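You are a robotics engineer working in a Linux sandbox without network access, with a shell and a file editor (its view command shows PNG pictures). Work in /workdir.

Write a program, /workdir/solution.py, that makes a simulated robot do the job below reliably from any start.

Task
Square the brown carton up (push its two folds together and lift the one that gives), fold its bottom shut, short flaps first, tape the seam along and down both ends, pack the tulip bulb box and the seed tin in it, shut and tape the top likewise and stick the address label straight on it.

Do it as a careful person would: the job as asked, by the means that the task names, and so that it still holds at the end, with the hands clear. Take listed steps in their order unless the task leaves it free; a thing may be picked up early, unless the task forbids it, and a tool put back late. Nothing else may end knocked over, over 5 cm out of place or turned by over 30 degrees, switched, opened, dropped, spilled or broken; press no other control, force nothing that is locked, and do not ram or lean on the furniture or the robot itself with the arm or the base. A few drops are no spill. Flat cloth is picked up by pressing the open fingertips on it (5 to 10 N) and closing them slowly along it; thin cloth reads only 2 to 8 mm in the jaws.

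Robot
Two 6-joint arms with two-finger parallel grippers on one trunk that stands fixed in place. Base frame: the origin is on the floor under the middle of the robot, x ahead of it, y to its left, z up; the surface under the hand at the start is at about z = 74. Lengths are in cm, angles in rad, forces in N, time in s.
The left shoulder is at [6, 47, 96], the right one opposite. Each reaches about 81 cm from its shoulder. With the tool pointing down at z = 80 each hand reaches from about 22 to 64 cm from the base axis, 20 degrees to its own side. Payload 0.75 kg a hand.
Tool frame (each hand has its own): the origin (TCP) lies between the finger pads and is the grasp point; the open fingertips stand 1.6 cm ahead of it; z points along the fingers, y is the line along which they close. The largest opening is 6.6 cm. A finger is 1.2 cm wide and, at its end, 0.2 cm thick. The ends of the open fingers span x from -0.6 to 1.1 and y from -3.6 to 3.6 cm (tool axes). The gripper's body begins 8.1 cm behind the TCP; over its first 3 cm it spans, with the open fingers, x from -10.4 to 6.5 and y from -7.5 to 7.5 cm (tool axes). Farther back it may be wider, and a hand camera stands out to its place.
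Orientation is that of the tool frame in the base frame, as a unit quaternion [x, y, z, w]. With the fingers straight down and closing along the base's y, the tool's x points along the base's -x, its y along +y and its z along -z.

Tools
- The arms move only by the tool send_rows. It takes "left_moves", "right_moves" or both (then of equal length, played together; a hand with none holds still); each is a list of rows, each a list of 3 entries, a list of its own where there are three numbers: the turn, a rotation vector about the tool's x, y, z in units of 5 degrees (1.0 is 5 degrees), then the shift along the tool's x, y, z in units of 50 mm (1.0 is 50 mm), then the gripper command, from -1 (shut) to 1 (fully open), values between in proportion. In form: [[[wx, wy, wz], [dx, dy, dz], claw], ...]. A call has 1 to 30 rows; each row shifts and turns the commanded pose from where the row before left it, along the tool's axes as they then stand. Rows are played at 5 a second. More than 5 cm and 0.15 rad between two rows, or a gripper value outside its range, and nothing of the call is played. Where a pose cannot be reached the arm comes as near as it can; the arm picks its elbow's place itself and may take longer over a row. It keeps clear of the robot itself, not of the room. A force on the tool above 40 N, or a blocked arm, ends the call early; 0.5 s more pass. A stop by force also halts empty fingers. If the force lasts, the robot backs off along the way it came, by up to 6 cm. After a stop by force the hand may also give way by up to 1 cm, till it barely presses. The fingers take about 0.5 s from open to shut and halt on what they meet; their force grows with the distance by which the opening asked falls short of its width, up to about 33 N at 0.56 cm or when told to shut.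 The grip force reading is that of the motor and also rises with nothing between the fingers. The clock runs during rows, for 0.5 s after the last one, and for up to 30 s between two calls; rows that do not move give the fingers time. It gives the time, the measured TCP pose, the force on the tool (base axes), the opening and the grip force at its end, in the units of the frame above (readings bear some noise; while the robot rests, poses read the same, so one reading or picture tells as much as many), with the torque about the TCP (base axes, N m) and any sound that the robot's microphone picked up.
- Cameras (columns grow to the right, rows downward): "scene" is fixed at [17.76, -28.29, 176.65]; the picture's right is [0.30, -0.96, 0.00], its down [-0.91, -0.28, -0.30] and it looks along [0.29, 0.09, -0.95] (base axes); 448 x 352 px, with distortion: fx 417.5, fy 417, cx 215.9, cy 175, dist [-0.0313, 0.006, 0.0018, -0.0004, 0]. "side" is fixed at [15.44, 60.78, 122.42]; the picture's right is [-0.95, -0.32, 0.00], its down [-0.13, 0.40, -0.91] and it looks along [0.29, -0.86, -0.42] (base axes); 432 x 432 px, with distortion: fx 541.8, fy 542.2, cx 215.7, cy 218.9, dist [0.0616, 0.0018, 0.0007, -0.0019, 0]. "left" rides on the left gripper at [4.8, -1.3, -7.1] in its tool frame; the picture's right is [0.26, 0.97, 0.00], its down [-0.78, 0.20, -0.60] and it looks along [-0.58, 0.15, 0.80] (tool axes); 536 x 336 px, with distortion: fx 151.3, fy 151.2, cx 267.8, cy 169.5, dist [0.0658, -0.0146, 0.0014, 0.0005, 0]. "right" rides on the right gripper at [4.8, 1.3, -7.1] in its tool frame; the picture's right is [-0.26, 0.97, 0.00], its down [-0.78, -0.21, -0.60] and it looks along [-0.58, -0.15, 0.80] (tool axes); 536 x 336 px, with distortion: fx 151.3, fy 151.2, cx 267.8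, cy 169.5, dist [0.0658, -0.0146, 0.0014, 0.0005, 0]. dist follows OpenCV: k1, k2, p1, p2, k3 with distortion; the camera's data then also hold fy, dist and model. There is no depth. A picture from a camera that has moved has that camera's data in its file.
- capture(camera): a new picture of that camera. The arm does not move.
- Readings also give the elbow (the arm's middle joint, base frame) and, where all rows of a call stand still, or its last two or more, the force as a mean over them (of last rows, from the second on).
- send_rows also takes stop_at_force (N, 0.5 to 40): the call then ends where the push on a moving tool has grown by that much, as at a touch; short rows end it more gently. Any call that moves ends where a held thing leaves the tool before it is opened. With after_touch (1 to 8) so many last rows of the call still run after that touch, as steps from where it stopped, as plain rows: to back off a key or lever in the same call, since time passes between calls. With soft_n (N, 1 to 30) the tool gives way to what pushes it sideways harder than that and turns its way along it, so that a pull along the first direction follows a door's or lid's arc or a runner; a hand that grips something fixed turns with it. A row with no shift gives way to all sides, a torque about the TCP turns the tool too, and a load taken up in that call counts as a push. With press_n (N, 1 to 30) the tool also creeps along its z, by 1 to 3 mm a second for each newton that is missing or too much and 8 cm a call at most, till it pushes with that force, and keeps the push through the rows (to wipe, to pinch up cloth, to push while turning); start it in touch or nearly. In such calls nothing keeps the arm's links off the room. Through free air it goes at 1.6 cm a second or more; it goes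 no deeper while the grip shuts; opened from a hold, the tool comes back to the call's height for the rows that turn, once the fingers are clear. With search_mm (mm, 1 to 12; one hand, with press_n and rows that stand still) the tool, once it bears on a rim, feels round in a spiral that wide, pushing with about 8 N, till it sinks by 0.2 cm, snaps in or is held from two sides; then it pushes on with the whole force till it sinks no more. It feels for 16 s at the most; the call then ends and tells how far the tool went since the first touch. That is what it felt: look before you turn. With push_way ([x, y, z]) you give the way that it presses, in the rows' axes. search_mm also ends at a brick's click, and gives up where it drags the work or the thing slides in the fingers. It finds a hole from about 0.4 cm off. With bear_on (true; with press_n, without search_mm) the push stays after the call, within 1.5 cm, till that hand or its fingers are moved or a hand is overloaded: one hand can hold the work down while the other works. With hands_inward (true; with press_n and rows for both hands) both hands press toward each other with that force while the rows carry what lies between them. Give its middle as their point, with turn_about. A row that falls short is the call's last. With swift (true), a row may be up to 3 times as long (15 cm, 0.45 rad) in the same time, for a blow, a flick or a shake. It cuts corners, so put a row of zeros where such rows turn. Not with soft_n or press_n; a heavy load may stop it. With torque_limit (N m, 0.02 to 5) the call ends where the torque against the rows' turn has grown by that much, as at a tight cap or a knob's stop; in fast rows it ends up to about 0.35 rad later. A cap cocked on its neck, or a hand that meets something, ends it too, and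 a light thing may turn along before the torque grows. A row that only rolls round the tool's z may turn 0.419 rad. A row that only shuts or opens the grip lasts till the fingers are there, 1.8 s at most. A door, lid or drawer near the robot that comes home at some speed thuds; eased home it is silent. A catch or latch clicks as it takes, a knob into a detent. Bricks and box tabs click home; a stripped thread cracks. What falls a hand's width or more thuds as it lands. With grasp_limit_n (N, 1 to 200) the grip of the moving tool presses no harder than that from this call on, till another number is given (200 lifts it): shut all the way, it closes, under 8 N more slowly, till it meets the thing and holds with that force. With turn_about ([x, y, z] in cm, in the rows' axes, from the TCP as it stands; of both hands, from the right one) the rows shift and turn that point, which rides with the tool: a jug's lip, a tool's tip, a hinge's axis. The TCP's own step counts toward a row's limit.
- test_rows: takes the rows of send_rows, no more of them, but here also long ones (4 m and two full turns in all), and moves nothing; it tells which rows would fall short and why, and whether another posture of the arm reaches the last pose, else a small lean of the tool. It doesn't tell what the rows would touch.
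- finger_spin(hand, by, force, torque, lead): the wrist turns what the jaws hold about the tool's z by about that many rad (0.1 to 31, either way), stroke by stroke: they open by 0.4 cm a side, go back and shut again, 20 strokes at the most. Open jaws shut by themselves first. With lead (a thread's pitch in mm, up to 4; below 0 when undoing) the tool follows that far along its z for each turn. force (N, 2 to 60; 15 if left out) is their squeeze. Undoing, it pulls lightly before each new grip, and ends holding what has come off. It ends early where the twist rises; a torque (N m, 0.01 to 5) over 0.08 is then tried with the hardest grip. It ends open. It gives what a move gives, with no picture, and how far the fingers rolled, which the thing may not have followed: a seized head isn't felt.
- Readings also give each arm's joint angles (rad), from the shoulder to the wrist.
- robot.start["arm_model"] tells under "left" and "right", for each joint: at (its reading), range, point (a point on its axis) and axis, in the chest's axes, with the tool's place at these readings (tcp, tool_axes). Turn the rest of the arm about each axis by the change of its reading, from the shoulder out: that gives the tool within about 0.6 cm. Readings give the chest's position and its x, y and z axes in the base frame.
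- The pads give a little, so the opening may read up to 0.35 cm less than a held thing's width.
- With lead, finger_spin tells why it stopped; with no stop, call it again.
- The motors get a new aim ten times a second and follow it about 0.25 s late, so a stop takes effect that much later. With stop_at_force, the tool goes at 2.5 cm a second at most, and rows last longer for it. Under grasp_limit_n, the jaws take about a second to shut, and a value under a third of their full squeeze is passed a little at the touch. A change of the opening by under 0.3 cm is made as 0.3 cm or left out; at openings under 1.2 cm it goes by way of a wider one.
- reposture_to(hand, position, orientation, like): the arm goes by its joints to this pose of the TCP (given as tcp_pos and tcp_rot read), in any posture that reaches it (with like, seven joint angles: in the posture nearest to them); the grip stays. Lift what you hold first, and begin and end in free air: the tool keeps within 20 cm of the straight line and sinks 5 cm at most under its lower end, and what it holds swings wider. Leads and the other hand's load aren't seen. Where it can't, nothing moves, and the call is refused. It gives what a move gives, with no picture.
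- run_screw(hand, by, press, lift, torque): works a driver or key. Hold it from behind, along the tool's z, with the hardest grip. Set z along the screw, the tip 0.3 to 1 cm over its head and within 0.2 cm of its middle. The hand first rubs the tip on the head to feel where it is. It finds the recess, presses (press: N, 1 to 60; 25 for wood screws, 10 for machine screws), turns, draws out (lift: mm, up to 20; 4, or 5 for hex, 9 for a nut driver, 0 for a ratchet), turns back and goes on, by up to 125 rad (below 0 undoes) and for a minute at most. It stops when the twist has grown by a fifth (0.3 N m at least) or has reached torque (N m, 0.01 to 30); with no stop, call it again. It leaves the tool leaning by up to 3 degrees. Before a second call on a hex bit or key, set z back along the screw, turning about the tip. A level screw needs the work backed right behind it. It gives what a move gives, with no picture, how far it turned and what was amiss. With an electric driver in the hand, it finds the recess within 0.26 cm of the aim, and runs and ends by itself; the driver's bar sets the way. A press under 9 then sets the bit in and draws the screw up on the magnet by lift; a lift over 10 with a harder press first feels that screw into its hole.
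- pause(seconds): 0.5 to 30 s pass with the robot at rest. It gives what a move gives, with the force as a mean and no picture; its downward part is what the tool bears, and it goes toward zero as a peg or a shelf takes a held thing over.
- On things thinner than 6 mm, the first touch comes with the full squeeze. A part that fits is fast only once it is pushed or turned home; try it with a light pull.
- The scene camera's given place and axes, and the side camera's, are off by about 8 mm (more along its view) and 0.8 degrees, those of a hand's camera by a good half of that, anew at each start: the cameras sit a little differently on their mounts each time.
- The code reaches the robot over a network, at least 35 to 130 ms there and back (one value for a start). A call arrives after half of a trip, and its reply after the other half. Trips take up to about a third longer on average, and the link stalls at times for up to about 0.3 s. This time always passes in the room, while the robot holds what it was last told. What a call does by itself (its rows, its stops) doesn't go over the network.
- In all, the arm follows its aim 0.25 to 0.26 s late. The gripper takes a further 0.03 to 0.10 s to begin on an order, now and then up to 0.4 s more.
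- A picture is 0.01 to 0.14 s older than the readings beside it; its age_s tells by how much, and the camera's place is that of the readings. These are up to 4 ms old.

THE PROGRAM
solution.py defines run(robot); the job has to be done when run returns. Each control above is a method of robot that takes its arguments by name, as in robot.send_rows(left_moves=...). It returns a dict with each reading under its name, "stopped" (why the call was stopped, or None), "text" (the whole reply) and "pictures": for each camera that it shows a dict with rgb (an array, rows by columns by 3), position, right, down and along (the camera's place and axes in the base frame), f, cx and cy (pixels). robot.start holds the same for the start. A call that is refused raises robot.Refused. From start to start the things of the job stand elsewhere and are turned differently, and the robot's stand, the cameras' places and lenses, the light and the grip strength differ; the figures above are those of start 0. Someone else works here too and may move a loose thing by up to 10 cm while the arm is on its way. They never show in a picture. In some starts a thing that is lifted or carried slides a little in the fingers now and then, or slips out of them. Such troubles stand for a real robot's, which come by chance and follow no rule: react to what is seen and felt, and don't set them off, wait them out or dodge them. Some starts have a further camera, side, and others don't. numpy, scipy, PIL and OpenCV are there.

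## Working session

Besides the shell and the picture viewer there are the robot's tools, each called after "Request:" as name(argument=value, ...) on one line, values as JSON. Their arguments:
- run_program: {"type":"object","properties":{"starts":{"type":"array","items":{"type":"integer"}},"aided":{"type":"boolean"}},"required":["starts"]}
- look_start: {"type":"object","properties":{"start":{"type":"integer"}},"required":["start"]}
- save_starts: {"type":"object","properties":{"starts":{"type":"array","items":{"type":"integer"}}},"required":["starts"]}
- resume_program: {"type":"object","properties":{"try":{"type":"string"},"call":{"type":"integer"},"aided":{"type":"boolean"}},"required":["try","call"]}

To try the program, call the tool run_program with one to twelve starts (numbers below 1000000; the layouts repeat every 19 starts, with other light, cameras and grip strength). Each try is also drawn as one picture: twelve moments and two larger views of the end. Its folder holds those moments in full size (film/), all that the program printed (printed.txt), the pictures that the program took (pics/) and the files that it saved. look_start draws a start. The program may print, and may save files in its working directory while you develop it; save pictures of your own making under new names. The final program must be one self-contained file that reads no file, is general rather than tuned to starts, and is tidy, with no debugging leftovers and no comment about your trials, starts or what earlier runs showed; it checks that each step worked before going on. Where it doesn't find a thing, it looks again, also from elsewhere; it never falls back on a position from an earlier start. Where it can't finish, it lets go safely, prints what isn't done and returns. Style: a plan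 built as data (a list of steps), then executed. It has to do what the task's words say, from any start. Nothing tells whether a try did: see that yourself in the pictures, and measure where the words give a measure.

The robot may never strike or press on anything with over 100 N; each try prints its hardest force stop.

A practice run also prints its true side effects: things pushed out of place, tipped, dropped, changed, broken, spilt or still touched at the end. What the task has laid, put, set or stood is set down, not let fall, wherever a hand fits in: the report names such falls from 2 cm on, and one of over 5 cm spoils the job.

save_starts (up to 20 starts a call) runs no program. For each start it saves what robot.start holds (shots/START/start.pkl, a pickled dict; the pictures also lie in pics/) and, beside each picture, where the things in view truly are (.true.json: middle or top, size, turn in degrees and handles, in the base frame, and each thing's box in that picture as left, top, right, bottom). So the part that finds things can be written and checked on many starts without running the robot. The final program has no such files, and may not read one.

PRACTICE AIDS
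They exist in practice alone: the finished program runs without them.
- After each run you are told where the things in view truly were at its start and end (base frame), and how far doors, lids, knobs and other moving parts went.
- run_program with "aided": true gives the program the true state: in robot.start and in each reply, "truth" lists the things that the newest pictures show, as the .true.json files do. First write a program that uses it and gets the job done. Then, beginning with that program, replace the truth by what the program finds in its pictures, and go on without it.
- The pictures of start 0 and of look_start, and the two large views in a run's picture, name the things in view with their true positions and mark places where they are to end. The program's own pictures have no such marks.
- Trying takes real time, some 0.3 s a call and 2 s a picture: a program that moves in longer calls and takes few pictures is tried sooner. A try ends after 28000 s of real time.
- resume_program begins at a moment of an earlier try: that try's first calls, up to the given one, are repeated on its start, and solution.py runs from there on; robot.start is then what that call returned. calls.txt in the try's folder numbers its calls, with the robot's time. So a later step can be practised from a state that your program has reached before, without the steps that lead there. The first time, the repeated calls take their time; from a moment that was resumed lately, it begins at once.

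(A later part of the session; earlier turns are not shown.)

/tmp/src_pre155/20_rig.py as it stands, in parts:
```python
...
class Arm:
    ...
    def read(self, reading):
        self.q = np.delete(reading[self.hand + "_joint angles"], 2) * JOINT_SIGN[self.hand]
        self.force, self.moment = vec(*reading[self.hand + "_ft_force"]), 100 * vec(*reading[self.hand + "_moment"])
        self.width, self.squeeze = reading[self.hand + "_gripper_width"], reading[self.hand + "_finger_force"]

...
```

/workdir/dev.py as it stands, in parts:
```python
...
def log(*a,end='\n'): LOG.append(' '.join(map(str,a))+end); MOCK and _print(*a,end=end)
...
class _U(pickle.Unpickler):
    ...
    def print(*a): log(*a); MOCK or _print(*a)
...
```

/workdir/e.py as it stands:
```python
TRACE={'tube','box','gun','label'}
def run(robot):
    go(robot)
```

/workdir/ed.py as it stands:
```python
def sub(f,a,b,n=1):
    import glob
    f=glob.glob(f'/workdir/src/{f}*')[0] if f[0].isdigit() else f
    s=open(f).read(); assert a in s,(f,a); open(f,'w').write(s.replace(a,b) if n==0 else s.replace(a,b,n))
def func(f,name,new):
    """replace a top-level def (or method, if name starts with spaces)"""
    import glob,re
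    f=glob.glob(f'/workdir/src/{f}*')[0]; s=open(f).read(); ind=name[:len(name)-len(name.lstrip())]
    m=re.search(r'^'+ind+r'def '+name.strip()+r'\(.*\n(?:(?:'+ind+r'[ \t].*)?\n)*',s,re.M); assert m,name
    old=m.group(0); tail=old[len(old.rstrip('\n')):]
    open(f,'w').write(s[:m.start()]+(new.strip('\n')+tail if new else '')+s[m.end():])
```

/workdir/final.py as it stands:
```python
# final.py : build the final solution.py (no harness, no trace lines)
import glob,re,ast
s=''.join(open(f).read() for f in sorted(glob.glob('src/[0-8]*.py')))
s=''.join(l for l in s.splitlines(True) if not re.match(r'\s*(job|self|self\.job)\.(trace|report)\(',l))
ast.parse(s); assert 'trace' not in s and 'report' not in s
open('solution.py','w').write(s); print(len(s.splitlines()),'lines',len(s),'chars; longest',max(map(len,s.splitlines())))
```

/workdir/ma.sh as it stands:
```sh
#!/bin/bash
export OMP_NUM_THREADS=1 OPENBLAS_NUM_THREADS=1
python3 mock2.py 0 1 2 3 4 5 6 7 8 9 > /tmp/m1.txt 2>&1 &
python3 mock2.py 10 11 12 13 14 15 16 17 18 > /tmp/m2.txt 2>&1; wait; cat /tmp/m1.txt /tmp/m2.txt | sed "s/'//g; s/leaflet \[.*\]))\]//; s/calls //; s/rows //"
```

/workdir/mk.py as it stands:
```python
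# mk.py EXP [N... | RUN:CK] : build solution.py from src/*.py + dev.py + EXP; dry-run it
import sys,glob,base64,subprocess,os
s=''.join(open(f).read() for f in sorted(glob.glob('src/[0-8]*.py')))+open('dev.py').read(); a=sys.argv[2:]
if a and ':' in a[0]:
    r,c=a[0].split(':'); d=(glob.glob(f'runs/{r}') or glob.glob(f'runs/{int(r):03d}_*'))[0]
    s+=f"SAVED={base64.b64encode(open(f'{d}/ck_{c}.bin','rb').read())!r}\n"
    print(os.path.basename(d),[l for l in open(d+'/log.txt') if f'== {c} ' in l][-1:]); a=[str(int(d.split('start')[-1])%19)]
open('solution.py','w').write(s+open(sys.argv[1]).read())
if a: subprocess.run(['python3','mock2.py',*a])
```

```bash
cd /workdir && wc -l src/*.py && cat src/65_tape.py
```

```text
   219 src/10_geometry.py
   265 src/20_rig.py
   252 src/30_camera.py
   102 src/35_fit.py
   118 src/40_things.py
   212 src/45_job.py
   224 src/55_square.py
   208 src/60_close.py
   276 src/65_tape.py
   199 src/70_pack.py
    99 src/75_label.py
   225 src/80_plan.py
   304 src/85_steps.py
  2703 total


# ---------------------------------------------------------------- taping

def lifting_way(job, dip):
    """The way onto the gun's handle, up, round to where the gun points outward, and to the carton's right end."""
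    gun, home, hanging = job.gun, job.places["gun"], held_pose(*HELD)
    facing, outward = gun.yaw + job.gun_roll, azimuth(home.p - SHOULDER["right"])
    ahead = np.clip(STAND_FRONT + 12 - gun.at(-6)[0], 0, 4)  # near the stand, the nose is not dragged back

    def way(lean, up, off, long_way):
        by = wrap(outward + off - facing)
        by -= long_way * np.copysign(360, by)
        lifting = [Pose(gun.at(1 + s, 0, 1 + z), aim(facing, pitch))
                   for s, z, pitch in ((0, 20, 90 - lean), (0, 0, 90 - lean), (2 + ahead, 14, 85 - lean))]
        turning = [Pose(gun.moved(6 + ahead).toward(home.moved(7), share).at(z=up), aim(facing + share * by, pitch))
                   for share, pitch in np.linspace((0, 70 - abs(lean) / 2), (1, 70 + job.gun_roll / 9), 7)]
        return [*lifting, *turning, Pose(home.at(10, 0, 33), aim(outward + off, 15)),
                *[with_gun(hanging, job.box, *stage) for stage in ((22, 4, -15, -6), (18, 3, -10, -6))]]

    def clear(way):
        noses = [pose.p + far * (cos(job.gun_roll) * cos(dip) * np.cross(pose.R[:, 1], Z) - sin(dip) * Z)
                 for pose, far in product(way[4:-3], (14, NOSE))]
        return min(job.clearance(hand_points(way[:3]), gun) + 1, job.clearance(vec(*noses), gun) - 3)

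    return best_way(job.rig.right, (way(*how) for how in product((0, 25, -25), (31, 26), (45, 60, 30), (0, 1))), clear=clear)


def rub_gun(job, *points):
    """Press the shut fingertips on the gun at the first point, and take it along by friction through the others."""
    rig = job.rig

    def way(az, pitch):
        return [tip(point, aim(az, pitch)) for point in (points[0] + 14 * Z, *points, points[-1] + 16 * Z)]

    path = best_way(rig.right, (way(az, pitch) for pitch in (88, 74, 62) for az in (0, -45, 45, -90, 90, -135, 135)),
                    clear=lambda way: job.clearance(hand_points(way, 0), job.gun))
    rig.right.grip = -1
    rig.fly(right=path)
    rig.move(right=path[1], step=1.5)
    rig.settle("right")
    rig.right.unsure = True
    rig.move(right=[path[1]] * 9 + path[2:-1], step=norm(np.diff(points, axis=0), axis=1).sum() / 19, press_n=7)
    rig.move(right=path[-1])
    rig.park("right")
    job.find_gun()


def topple_gun(job):
    """Draw a gun that stands on edge clear of the stand and tip it over by the top of its roll, best onto its side plate."""
    top = job.gun.moved(*job.gun_tilt @ ROLL + ROLL_RADIUS * Z)
    out = np.clip(STAND_FRONT + 5 - job.gun.at(-6)[0], 0, 12) * X

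    def dislike(side):
        points = top.world(sheet((-15, 11), (4 * side, 13 * side), -8)) + out
        return 2 * side * job.gun_tilt[1, 2] - min(job.clearance(points, job.gun), job.inland(points).min() + 3, 3)

    side = sorted((1, -1), key=dislike)[job.attempt % 4 == 3]
    rub_gun(job, top.at(0, 0.7 * side), top.at(0, 0.7 * side) + out, top.at(0, 8 * side) + out)
    expect(job.gun_roll != 90, "the tape gun stands on edge")


def drag_gun(job):
    """Draw a fallen gun to where there is room to lift it, unless it has that."""
    gun = job.gun
    ends = vec(gun.p, gun.at(*job.gun_tilt @ GUN_CENTRE))

    def dislike(by):
        handle, roll = ends + by
        reach = norm((handle - SHOULDER["right"])[:2])
        return 2 * norm(by) + shortfall(job.clearance(handle, gun) - 13, job.clearance(roll, gun) - 11,
                                        2 * (job.inland(roll) - 8), reach - 25, 47 - reach,
                                        (6 - norm(roll - job.places["gun"].at(10))) / 2)

    by = min(cuboid(range(-24, 25, 3), range(-39, 22, 3), 0), key=dislike)
    job.trace("az", by)
    if norm(by) > 3.5:
        rub_gun(job, ends[1] + 3.4 * Z, ends[1] + 3.4 * Z + by)


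def free_gun(job):
    """Get a gun that has fallen or been moved to lie flat and in the open."""
    if job.gun_roll == 90:
        topple_gun(job)
    if not job.gun_at_home:
        drag_gun(job)


def take_gun(job):
    """Pinch the handle from above, lift it so that the gun swings down in the pinch, and show it to the cameras."""
    rig, path = job.rig, lifting_way(job, 52)
    rig.right.grip = 1
    rig.fly(right=path)
    rig.move(right=shifted(path[1], 3 * Z))
    rig.settle("right")
    rig.move(right=path[1], step=1)
    rig.jaws(rows=5, limit=200, right=-1)
    expect(1.8 < rig.right.width < 2.8, "the fingers missed the tape gun's handle")
    rig.move(right=path[2:-3], step=2.5, push={"right": GUN_WEIGHT * Z})
    rig.right.push = 0 * Z
    job.hold_gun(held_pose(*HELD))
    dip = deg(np.arccos(min(PAD_GRIP * rig.right.squeeze / (GUN_WEIGHT * GUN_CENTRE[0]), 0.75)))
    pitch = dip - HELD[0]
    for _ in range(3):
        rig.move(right=[Pose(path[-3].p, aim(azimuth(path[-3].R[:, 2]), pitch)), *path[-2:]], step=2.5, hold=2)
        job.find_gun_in_hand()
        pitch -= 0.5 * (HELD[0] - job.slant)
        if job.slant > HELD[0] - 3:
            break
        rig.move(right=path[-2], step=2.5)


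def gun_over(box, s, z, lean, t=0):
    """The gun's pose with the roller's middle at a point over the seam; it leans back by lean."""
    R = box.R @ turn(Y, -lean) @ np.column_stack([-Z, -X, Y])
    return Pose(box.at(s, t, z) - R @ ROLLER, R)


def with_gun(held, box, *stage):
    gun = gun_over(box, *stage)
    R = gun.R @ held.R.T
    return Pose(gun.p - R @ held.p, R)


class Strip:
    """Lays one strip: up the left end, along the seam, down the right end.
    Each 2 cm that stick are heard to rip; the tape snaps where it is cut, or where it has not stuck for some way."""

    WALL, TOP = LONG + CARD / 2 + ROLLER_RADIUS, CARD / 2 + ROLLER_RADIUS
    APPROACH = (20, 6, -20, -6), (8, 6, -15, -8), (-12, 5, -8, -8), (-15.5, 3, -5, -6)
    ASIDE = -1.4, 1.4, -3, 3

    def __init__(self, job):
        self.job, self.rig, self.box = job, job.rig, job.box
        self.stage, self.width = (-15, -5, 0), job.rig.right.width
        self.line = self.side = 0.0  # where the seam has been felt to be, and how far the arm has to aim off it
        self.midway = False  # between the strip's ends, where a snap means a gap

    def hand(self, *stage):
        return with_gun(self.job.held, self.box, *stage)

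    @property
    def roller(self):
        pose = self.rig.right.pose
        return self.box.local(pose.p + pose.R @ self.rig.right.lever)

    @property
    def lag(self):
        """How far the roller has given way, told by how far the handle has forced the jaws apart."""
        return np.interp(self.rig.right.width - self.width, (0.01, 0.04, 0.8), (0.6, 1.7, 7.5))

    def roll(self, s, z, lean, along=0, down=0, step=0.7, **options):
        """Move the roller, keeping it over the seam and pushing with these forces; give the number of rips."""
        stages = np.linspace(self.stage, (s, z, lean), int(abs(lean - self.stage[2]) / 6) + 2)[1:]
        self.stage, self.rig.heard = stages[-1], ""
        self.rig.move(right=[self.hand(*stage, self.line + self.side) for stage in stages], step=step,
                      push={"right": self.box.way(along, 0, -down)}, **options)
        self.side = np.clip(self.side + 0.5 * (self.line - self.roller[1]), -1.2, 1.2)
        self.job.trace("roller")
        expect(not self.midway or "snap" not in self.rig.heard, "the tape has snapped")
        return self.rig.heard.count("rip")

    def adjusted(self, force, outward):
        """The next push, so that the card comes to push back with a steady force."""
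        return np.clip(force + 0.5 * (6 - self.rig.right.force @ outward), 6, 19)

    def stick(self, stage, onward, off, along=0, down=0):
        """Roll on to a stage; where nothing rips, roll a little onward, then lift off and feel for the seam to either side."""
        if self.roll(*stage, along, down):
            return
        stage, middle = vec(*stage) + (*onward, 0), self.line
        for by in (*self.ASIDE, None):
            if self.roll(*stage, 1.3 * along, 1.3 * down, hold=1):
                return
            expect(by, "the tape does not stick")
            if self.roll(*stage + (*off, 0)):
                self.roll(*stage, along, down)
                return
            self.line = middle + by
            self.roll(*stage + (*off, 0))

    def start(self):
        arm = self.rig.right
        self.rig.move(step=2.5, right=[self.hand(*stage) for stage in (*self.APPROACH, (-15.5, -2, 0, -2), self.stage)])
        for self.line in (0, *self.ASIDE):
            self.roll(-14, -5, -2, step=1.5)
            self.rig.settle("right", within=0.2)
            self.roll(-self.WALL - 0.5, -5, -2)
            bite, rips, free = 2.2, 0, arm.moment  # the gun gives way in the pinch
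            for z in (-5, -4.5, -3.9):
                rips += self.roll(bite - self.WALL, z, 1, 5, hold=int(not rips))
                force = abs((arm.moment - free) @ arm.pose.R[:, 2]) / arm.lever[0]
                bite += np.clip(0.5 * (5 - force), 0, 0.8) * (not rips)
            rips = rips or self.roll(-self.WALL - 1, -3.9, -2)
            if rips:
                break
        expect(rips, "the tape did not stick to the left end")
        self.midway = True
        self.stick((bite + 1 - self.WALL, -1.2, 1), (0.7, 0.3), (-4.9, 0), 5)
        self.roll(0.8 - self.WALL, -0.3, -2, 2)
        for s in (0.6 - self.WALL, -9):
            self.roll(s, self.TOP + 0.6, -4)

    def run_along(self):
        """The left hand makes way only once the tape has taken on both flaps."""
        force = 9
        for _ in range(4):
            self.roll(-9.4, self.TOP - 0.2, -4, 0, force, hold=1)
            expect(self.roller[2] > self.TOP - 1.2, "the roller is not on the carton")
            if self.rig.right.force[2] > 2:
                break
            force = self.adjusted(force, Z)
        for s in np.linspace(-7.3, 9.7, 9):
            self.stick((s, self.TOP - 0.2, -6), (0.6, 0), (0, 1.2), 1, force)
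            expect(self.lag < 3, "the roller has stuck")
            force = self.adjusted(force, Z)
            if self.job.holding == across_seam:
                self.job.holding = beside_seam
                shift_hold(self.rig, "left", [round_gun(self.box), beside_seam(self.box)], 20, grip=-1)
        self.roll(10, self.TOP + 0.3, -8)
        self.roll(self.WALL + 1.5, self.TOP + 1, -70, step=2.5)

    def finish(self):
        """Where the gun gives way in the pinch, the roller runs down and aside, so fast that the rips are heard as one."""
        z, force, rips = self.lag - 1.3, 8, 0
        self.roll(self.WALL + 1.7, z, -90, step=2)
        self.stick((self.WALL, z, -90), (-0.4, -0.5), (1.8, 0), -6)
        self.midway, line = False, self.line
        for z in np.arange(self.stage[1] - 0.6, -6, -0.6):
            self.line = line - np.clip(self.lag - 1.4, 0, 1)
            ripped = self.roll(self.stage[0], z, -90, -force)
            force, rips = self.adjusted(force, self.box.way(1)), rips + ripped + (self.lag > 1.9)
            if self.roller[2] - self.lag < (-3.1 if ripped else -5):
                break
        for lean in (-50, -40, -32, -24, -16):
            give = self.lag - 0.6
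            rips += self.roll(self.WALL - 0.5 * give * cos(lean), -4.3 - give * sin(lean), lean, -4, step=2)
            if "snap" in self.rig.heard:
                break
        self.rig.move(right=[self.hand(self.WALL + 6, -3, lean), self.hand(*self.APPROACH[0])], step=1.5, push={"right": 0 * Z})
        expect("snap" in self.rig.heard, "the blade did not cut the tape")
        expect(rips, "the tape did not stick down the right end")

    def withdraw(self):
        """Take the gun off the carton from wherever it is."""
        stages = [stage for stage in self.APPROACH[::-1] if stage[0] > min(self.roller[0], 20) - 7]
        self.rig.move(right=[self.hand(*stage) for stage in stages], step=2, push={"right": 0 * Z})


def return_gun(job):
    """Stand the gun on its nose and lower the handle till it lies as it lay."""
    rig, gun = job.rig, job.places["gun"]
    reach = (NOSE - job.held.R[:, 0] @ (PINCH * Z - job.held.p)) * X

    def hand(dip, pitch, az, up=0):
        pinch = gun.at(NOSE) + (up + 0.8 * sin(dip)) * Z - aim(gun.yaw + az, dip - 90) @ reach
        R = aim(gun.yaw + az, pitch)
        return Pose(pinch - PINCH * R[:, 2], R)

    def way(pitch, az):
        return [*[hand(66, 66 - job.slant, az, up) for up in (8, 2)],
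                *[hand(dip, np.interp(dip, (0, 66), (pitch, 66 - job.slant)), np.interp(dip, (0, 30), (0.3 * az, az)))
                  for dip in range(66, -1, -11)]]

    Strip(job).withdraw()
    path = best_way(rig.right, (way(pitch, az) for az in (0, 15, 30) for pitch in (70, 52, 90)), onward=True)
    rig.move(right=path[:2], step=2.5)
    rig.settle("right", within=0.3)
    job.trace("gun")
    rig.right.bear()
    rig.move(right=path[2:], step=1.5)
    job.trace("gun")
    rig.jaws(rows=4, right=0.6)
    job.held = None
    rig.move(right=shifted(rig.right.target, 14 * Z))
    rig.park("right")
```

```bash
cd /workdir && cat t98c.py && python3 t98c.py 158 2>&1 | head -70
```

```text
import re,glob,sys,numpy as np
R=[]
for f in sorted(sum([glob.glob(f'runs/{r}_start*/log.txt') for r in sys.argv[1:]],[])):
    t=open(f).read()
    for m in re.finditer(r'## (\d+) tape the (\w+).*?\n(.*?)(?=## \d+ |\Z)',t,re.S):
        L=[l for l in m.group(3).split('\n') if 'Mz' in l]
        if len(L)<12 or 'SNAP' not in L[-1] or 'true' not in L[0]: continue
        A=[[list(map(float,x.split())) for x in re.findall(r'\[([^\]]*)\]',l)] for l in L]
        k=[i for i,a in enumerate(A) if a[0][0]>13.7][0]
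        w=[float(re.findall(r'\] (\d\.\d+)',l)[0]) for l in L]
        e=[i for i in range(k+1,len(L)) if int(re.findall(r'lean (-?\d+)',L[i])[0])<-70][-1]
        last=[A[i][3][2] for i in range(k,len(L)) if 'RIP' in L[i]] or [0]
        R.append((round(w[e]-w[0],2),A[1][3][1],A[4][3][1],round(np.mean([a[3][1] for a in A[k-8:k-2]]),1),A[k][3][1],A[k+1][3][1],A[e][3][1],A[e][1][1],last[-1],A[e][3][2],f.split('/')[1][:3]+':'+f.split('/')[1][9:]+m.group(2)[0]))
print('dw free left top free first end endpose | lastrip endz')
for r in sorted(R): print(*r)
dw free left top free first end endpose | lastrip endz
0.0 -0.7 0.0 -1.1 -0.8 -1.6 -1.2 0.0 -4.1 -4.1 158:241t
0.02 -0.3 0.7 0.8 1.1 1.2 1.0 -0.0 -4.2 -4.2 158:327b
0.02 -0.2 0.4 0.5 0.9 0.7 0.6 0.1 -3.1 -3.1 158:327t
0.04 -0.1 0.6 0.2 -0.2 -0.1 -0.1 0.0 -2.2 -2.2 158:241b
0.05 0.0 0.9 1.0 1.0 0.7 0.8 -0.2 -4.6 -4.6 158:100b
0.05 0.2 0.8 0.6 0.6 0.3 0.0 -0.1 -3.4 -3.4 158:100t
0.06 0.1 0.7 0.4 0.6 0.5 0.9 -0.1 -2.6 -2.6 158:222b
0.08 -0.8 -0.0 -0.3 0.1 0.5 0.8 -0.2 -4.0 -4.0 158:108b
0.08 -0.4 0.1 -0.6 -0.3 0.0 0.5 -0.2 -4.5 -4.5 158:108t
0.09 -0.3 -0.0 -1.0 -0.8 -0.7 -0.1 -0.4 -5.1 -5.1 158:336t
0.09 -0.2 0.1 -0.8 -0.5 -1.5 -0.1 -0.2 -3.8 -5.2 158:222t
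0.1 -0.5 0.5 -0.1 0.4 0.4 1.2 -0.1 -4.0 -4.0 158:279b
0.1 -0.4 -0.1 -0.4 0.0 -0.4 0.3 -0.2 -4.3 -4.3 158:279t
0.11 -0.3 0.3 -0.4 -0.1 -0.2 0.9 -0.1 -2.3 -5.7 158:108b
0.11 0.0 0.5 0.6 0.7 1.3 1.0 -0.2 -5.3 -5.3 158:336b
0.12 -0.1 0.2 -0.6 -0.5 0.3 0.6 -0.2 -3.9 -3.9 158:319b
0.12 0.3 0.9 0.2 0.9 0.7 1.3 0.0 -4.2 -4.2 158:319t
0.12 0.3 1.1 0.8 1.4 1.8 2.0 -0.0 -3.1 -5.7 158:319b
0.12 0.4 1.5 1.3 1.1 2.3 2.3 -0.0 -3.8 -5.4 158:319b
```

```bash
cd /workdir && cat > t98d.py <<'E'
import re,glob,sys,numpy as np
for f in sorted(sum([glob.glob(f'runs/{r}_start*/log.txt') for r in sys.argv[1:]],[])):
    t=open(f).read()
    for m in re.finditer(r'## (\d+) tape the (\w+).*?\n(.*?)(?=## \d+ |\Z)',t,re.S):
        L=[l for l in m.group(3).split('\n') if 'Mz' in l]
        if len(L)<12 or 'SNAP' not in L[-1] or 'true' not in L[0]: continue
        A=[[list(map(float,x.split())) for x in re.findall(r'\[([^\]]*)\]',l)] for l in L]
        k=[i for i,a in enumerate(A) if a[0][0]>13.7][0]
        w=[float(re.findall(r'\] (\d\.\d+)',l)[0]) for l in L]
        e=[i for i in range(k+1,len(L)) if int(re.findall(r'lean (-?\d+)',L[i])[0])<-70][-1]
        out=[]
        for i in range(k+1,e+1):
            lag=np.interp(w[i]-w[0],(0.01,0.04,0.8),(0.6,1.7,7.5))
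            out.append('%s%.1f/%.1f'%('*' if 'RIP' in L[i] else '',A[i][1][2]-lag,A[i][3][2]))
        print(f.split('/')[1][9:]+m.group(2)[0],' '.join(out))
E
python3 t98d.py 158
```

```text
100b *-1.6/-1.8 -1.7/-1.8 *-2.8/-2.7 -3.8/-3.7 *-4.7/-4.6
100t *-1.7/-1.8 -2.0/-1.8 *-3.6/-3.4
108b *-2.5/-2.3 -3.5/-3.9 -3.9/-4.5 -4.6/-5.1 -5.2/-5.7
108b *-2.8/-3.1 *-3.2/-4.0
108t *-2.7/-2.8 -3.4/-3.7 *-4.1/-4.5
222b *-2.2/-1.7 *-3.3/-2.6
222t *-1.5/-1.5 -2.0/-2.2 *-2.7/-2.6 -4.0/-3.9 *-5.3/-5.2
241b *-2.7/-1.8 *-3.1/-2.2
241t *-1.4/-1.3 -1.8/-2.0 *-2.4/-2.4 -3.0/-3.1 -3.6/-3.7 *-4.2/-4.1
279b *-2.7/-2.8 *-3.5/-4.0
279t *-2.8/-2.0 -3.9/-3.7 *-4.3/-4.3
319b *-3.5/-3.8 -3.7/-3.9 -4.7/-5.1 -5.2/-5.4
319b *-3.0/-3.1 -3.1/-3.6 -4.1/-4.5 -5.0/-5.3 -5.4/-5.7
319b *-3.4/-3.7 *-3.8/-3.9
319t *-3.4/-3.5 *-3.9/-4.2
327b *-2.0/-1.6 -2.1/-1.7 *-2.9/-3.1 -3.6/-3.7 *-4.2/-4.2
327t *-2.0/-1.6 -2.4/-2.2 *-3.1/-3.1
336b *-3.1/-3.4 -3.4/-3.9 -4.4/-4.7 *-5.0/-5.3
336t *-2.5/-2.4 -3.5/-3.6 -4.1/-4.3 *-4.7/-5.1
```

```bash
cd /workdir && cat > p_.py <<'E'
from ed import *
sub('65',"(-3.1 if ripped else -5)","(-3.7 if ripped else -5)")
E
python3 p_.py && python3 mk.py e.py && ./ma.sh 2>&1 | tail -25
```

```text
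0 462 3335 20s {7.stand_carton r stand: 0.5}
1 462 3341 25s {7.stand_carton r stand: 0.6}
2 461 3306 23s {25.take_label l stand: 0.4}
3 446 3210 25s {7.stand_carton r stand: 0.5}
4 431 3120 29s {7.stand_carton r stand: 0.5, 14.go r gun: 0.4}
5 462 3309 23s {7.stand_carton r stand: 0.5}
6 446 3178 23s {7.stand_carton r stand: 0.3}
7 446 3227 27s {13.return_gun r mount: 0.7, 23.return_gun r mount: 0.7}
8 446 3183 24s {7.stand_carton r stand: 0.5}
9 432 3152 20s {7.stand_carton r stand: 0.7}
10 447 3240 24s {}
11 463 3300 25s {2.carry l feeder: 0.1, 7.stand_carton r mount: 0.5}
12 445 3172 23s {}
13 449 3215 28s {7.stand_carton r room2: 0.0, 7.stand_carton r mount: -1.7, 19.stroke l room1: 0.02, 20.shift_hold l room1: 0.01, 22.shift_hold l room1: 0.01}
14 446 3237 29s {7.stand_carton r mount: 0.4}
15 444 3272 22s {}
16 434 3203 24s {}
17 444 3236 22s {6.overbend_carton l feeder: 0.5, 14.go l feeder: -0.1, 14.turn_over l feeder: 0.0, 17.shift_carton l feeder: 0.2, 25.take_label l stand: 0.4}
18 448 3280 21s {7.stand_carton r stand: 0.5}
```

```bash
cd /workdir && python3 final.py && python3 unused.py; wc solution.py; awk '{ if (length($0)>132) print FILENAME": "FNR": "length($0) }' solution.py; grep -n "trace\|open(\|truth" solution.py | head; rm -rf /tmp/src_163; cp -r src /tmp/src_163; cp solution.py /tmp/solution_163.py
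```

```text
2658 lines 124322 chars; longest 132
unused defs ['run', '__init__', '__init__', '__init__', '__init__', '__init__', '__init__', '__init__', '__init__', '__init__']
attrs set()
unused in search {'points'}
unused in label_strain {'pitch'}
undefined in let_go {'trouble'}
undefined in carry_out {'trouble'}
  2658  15571 124322 solution.py
```

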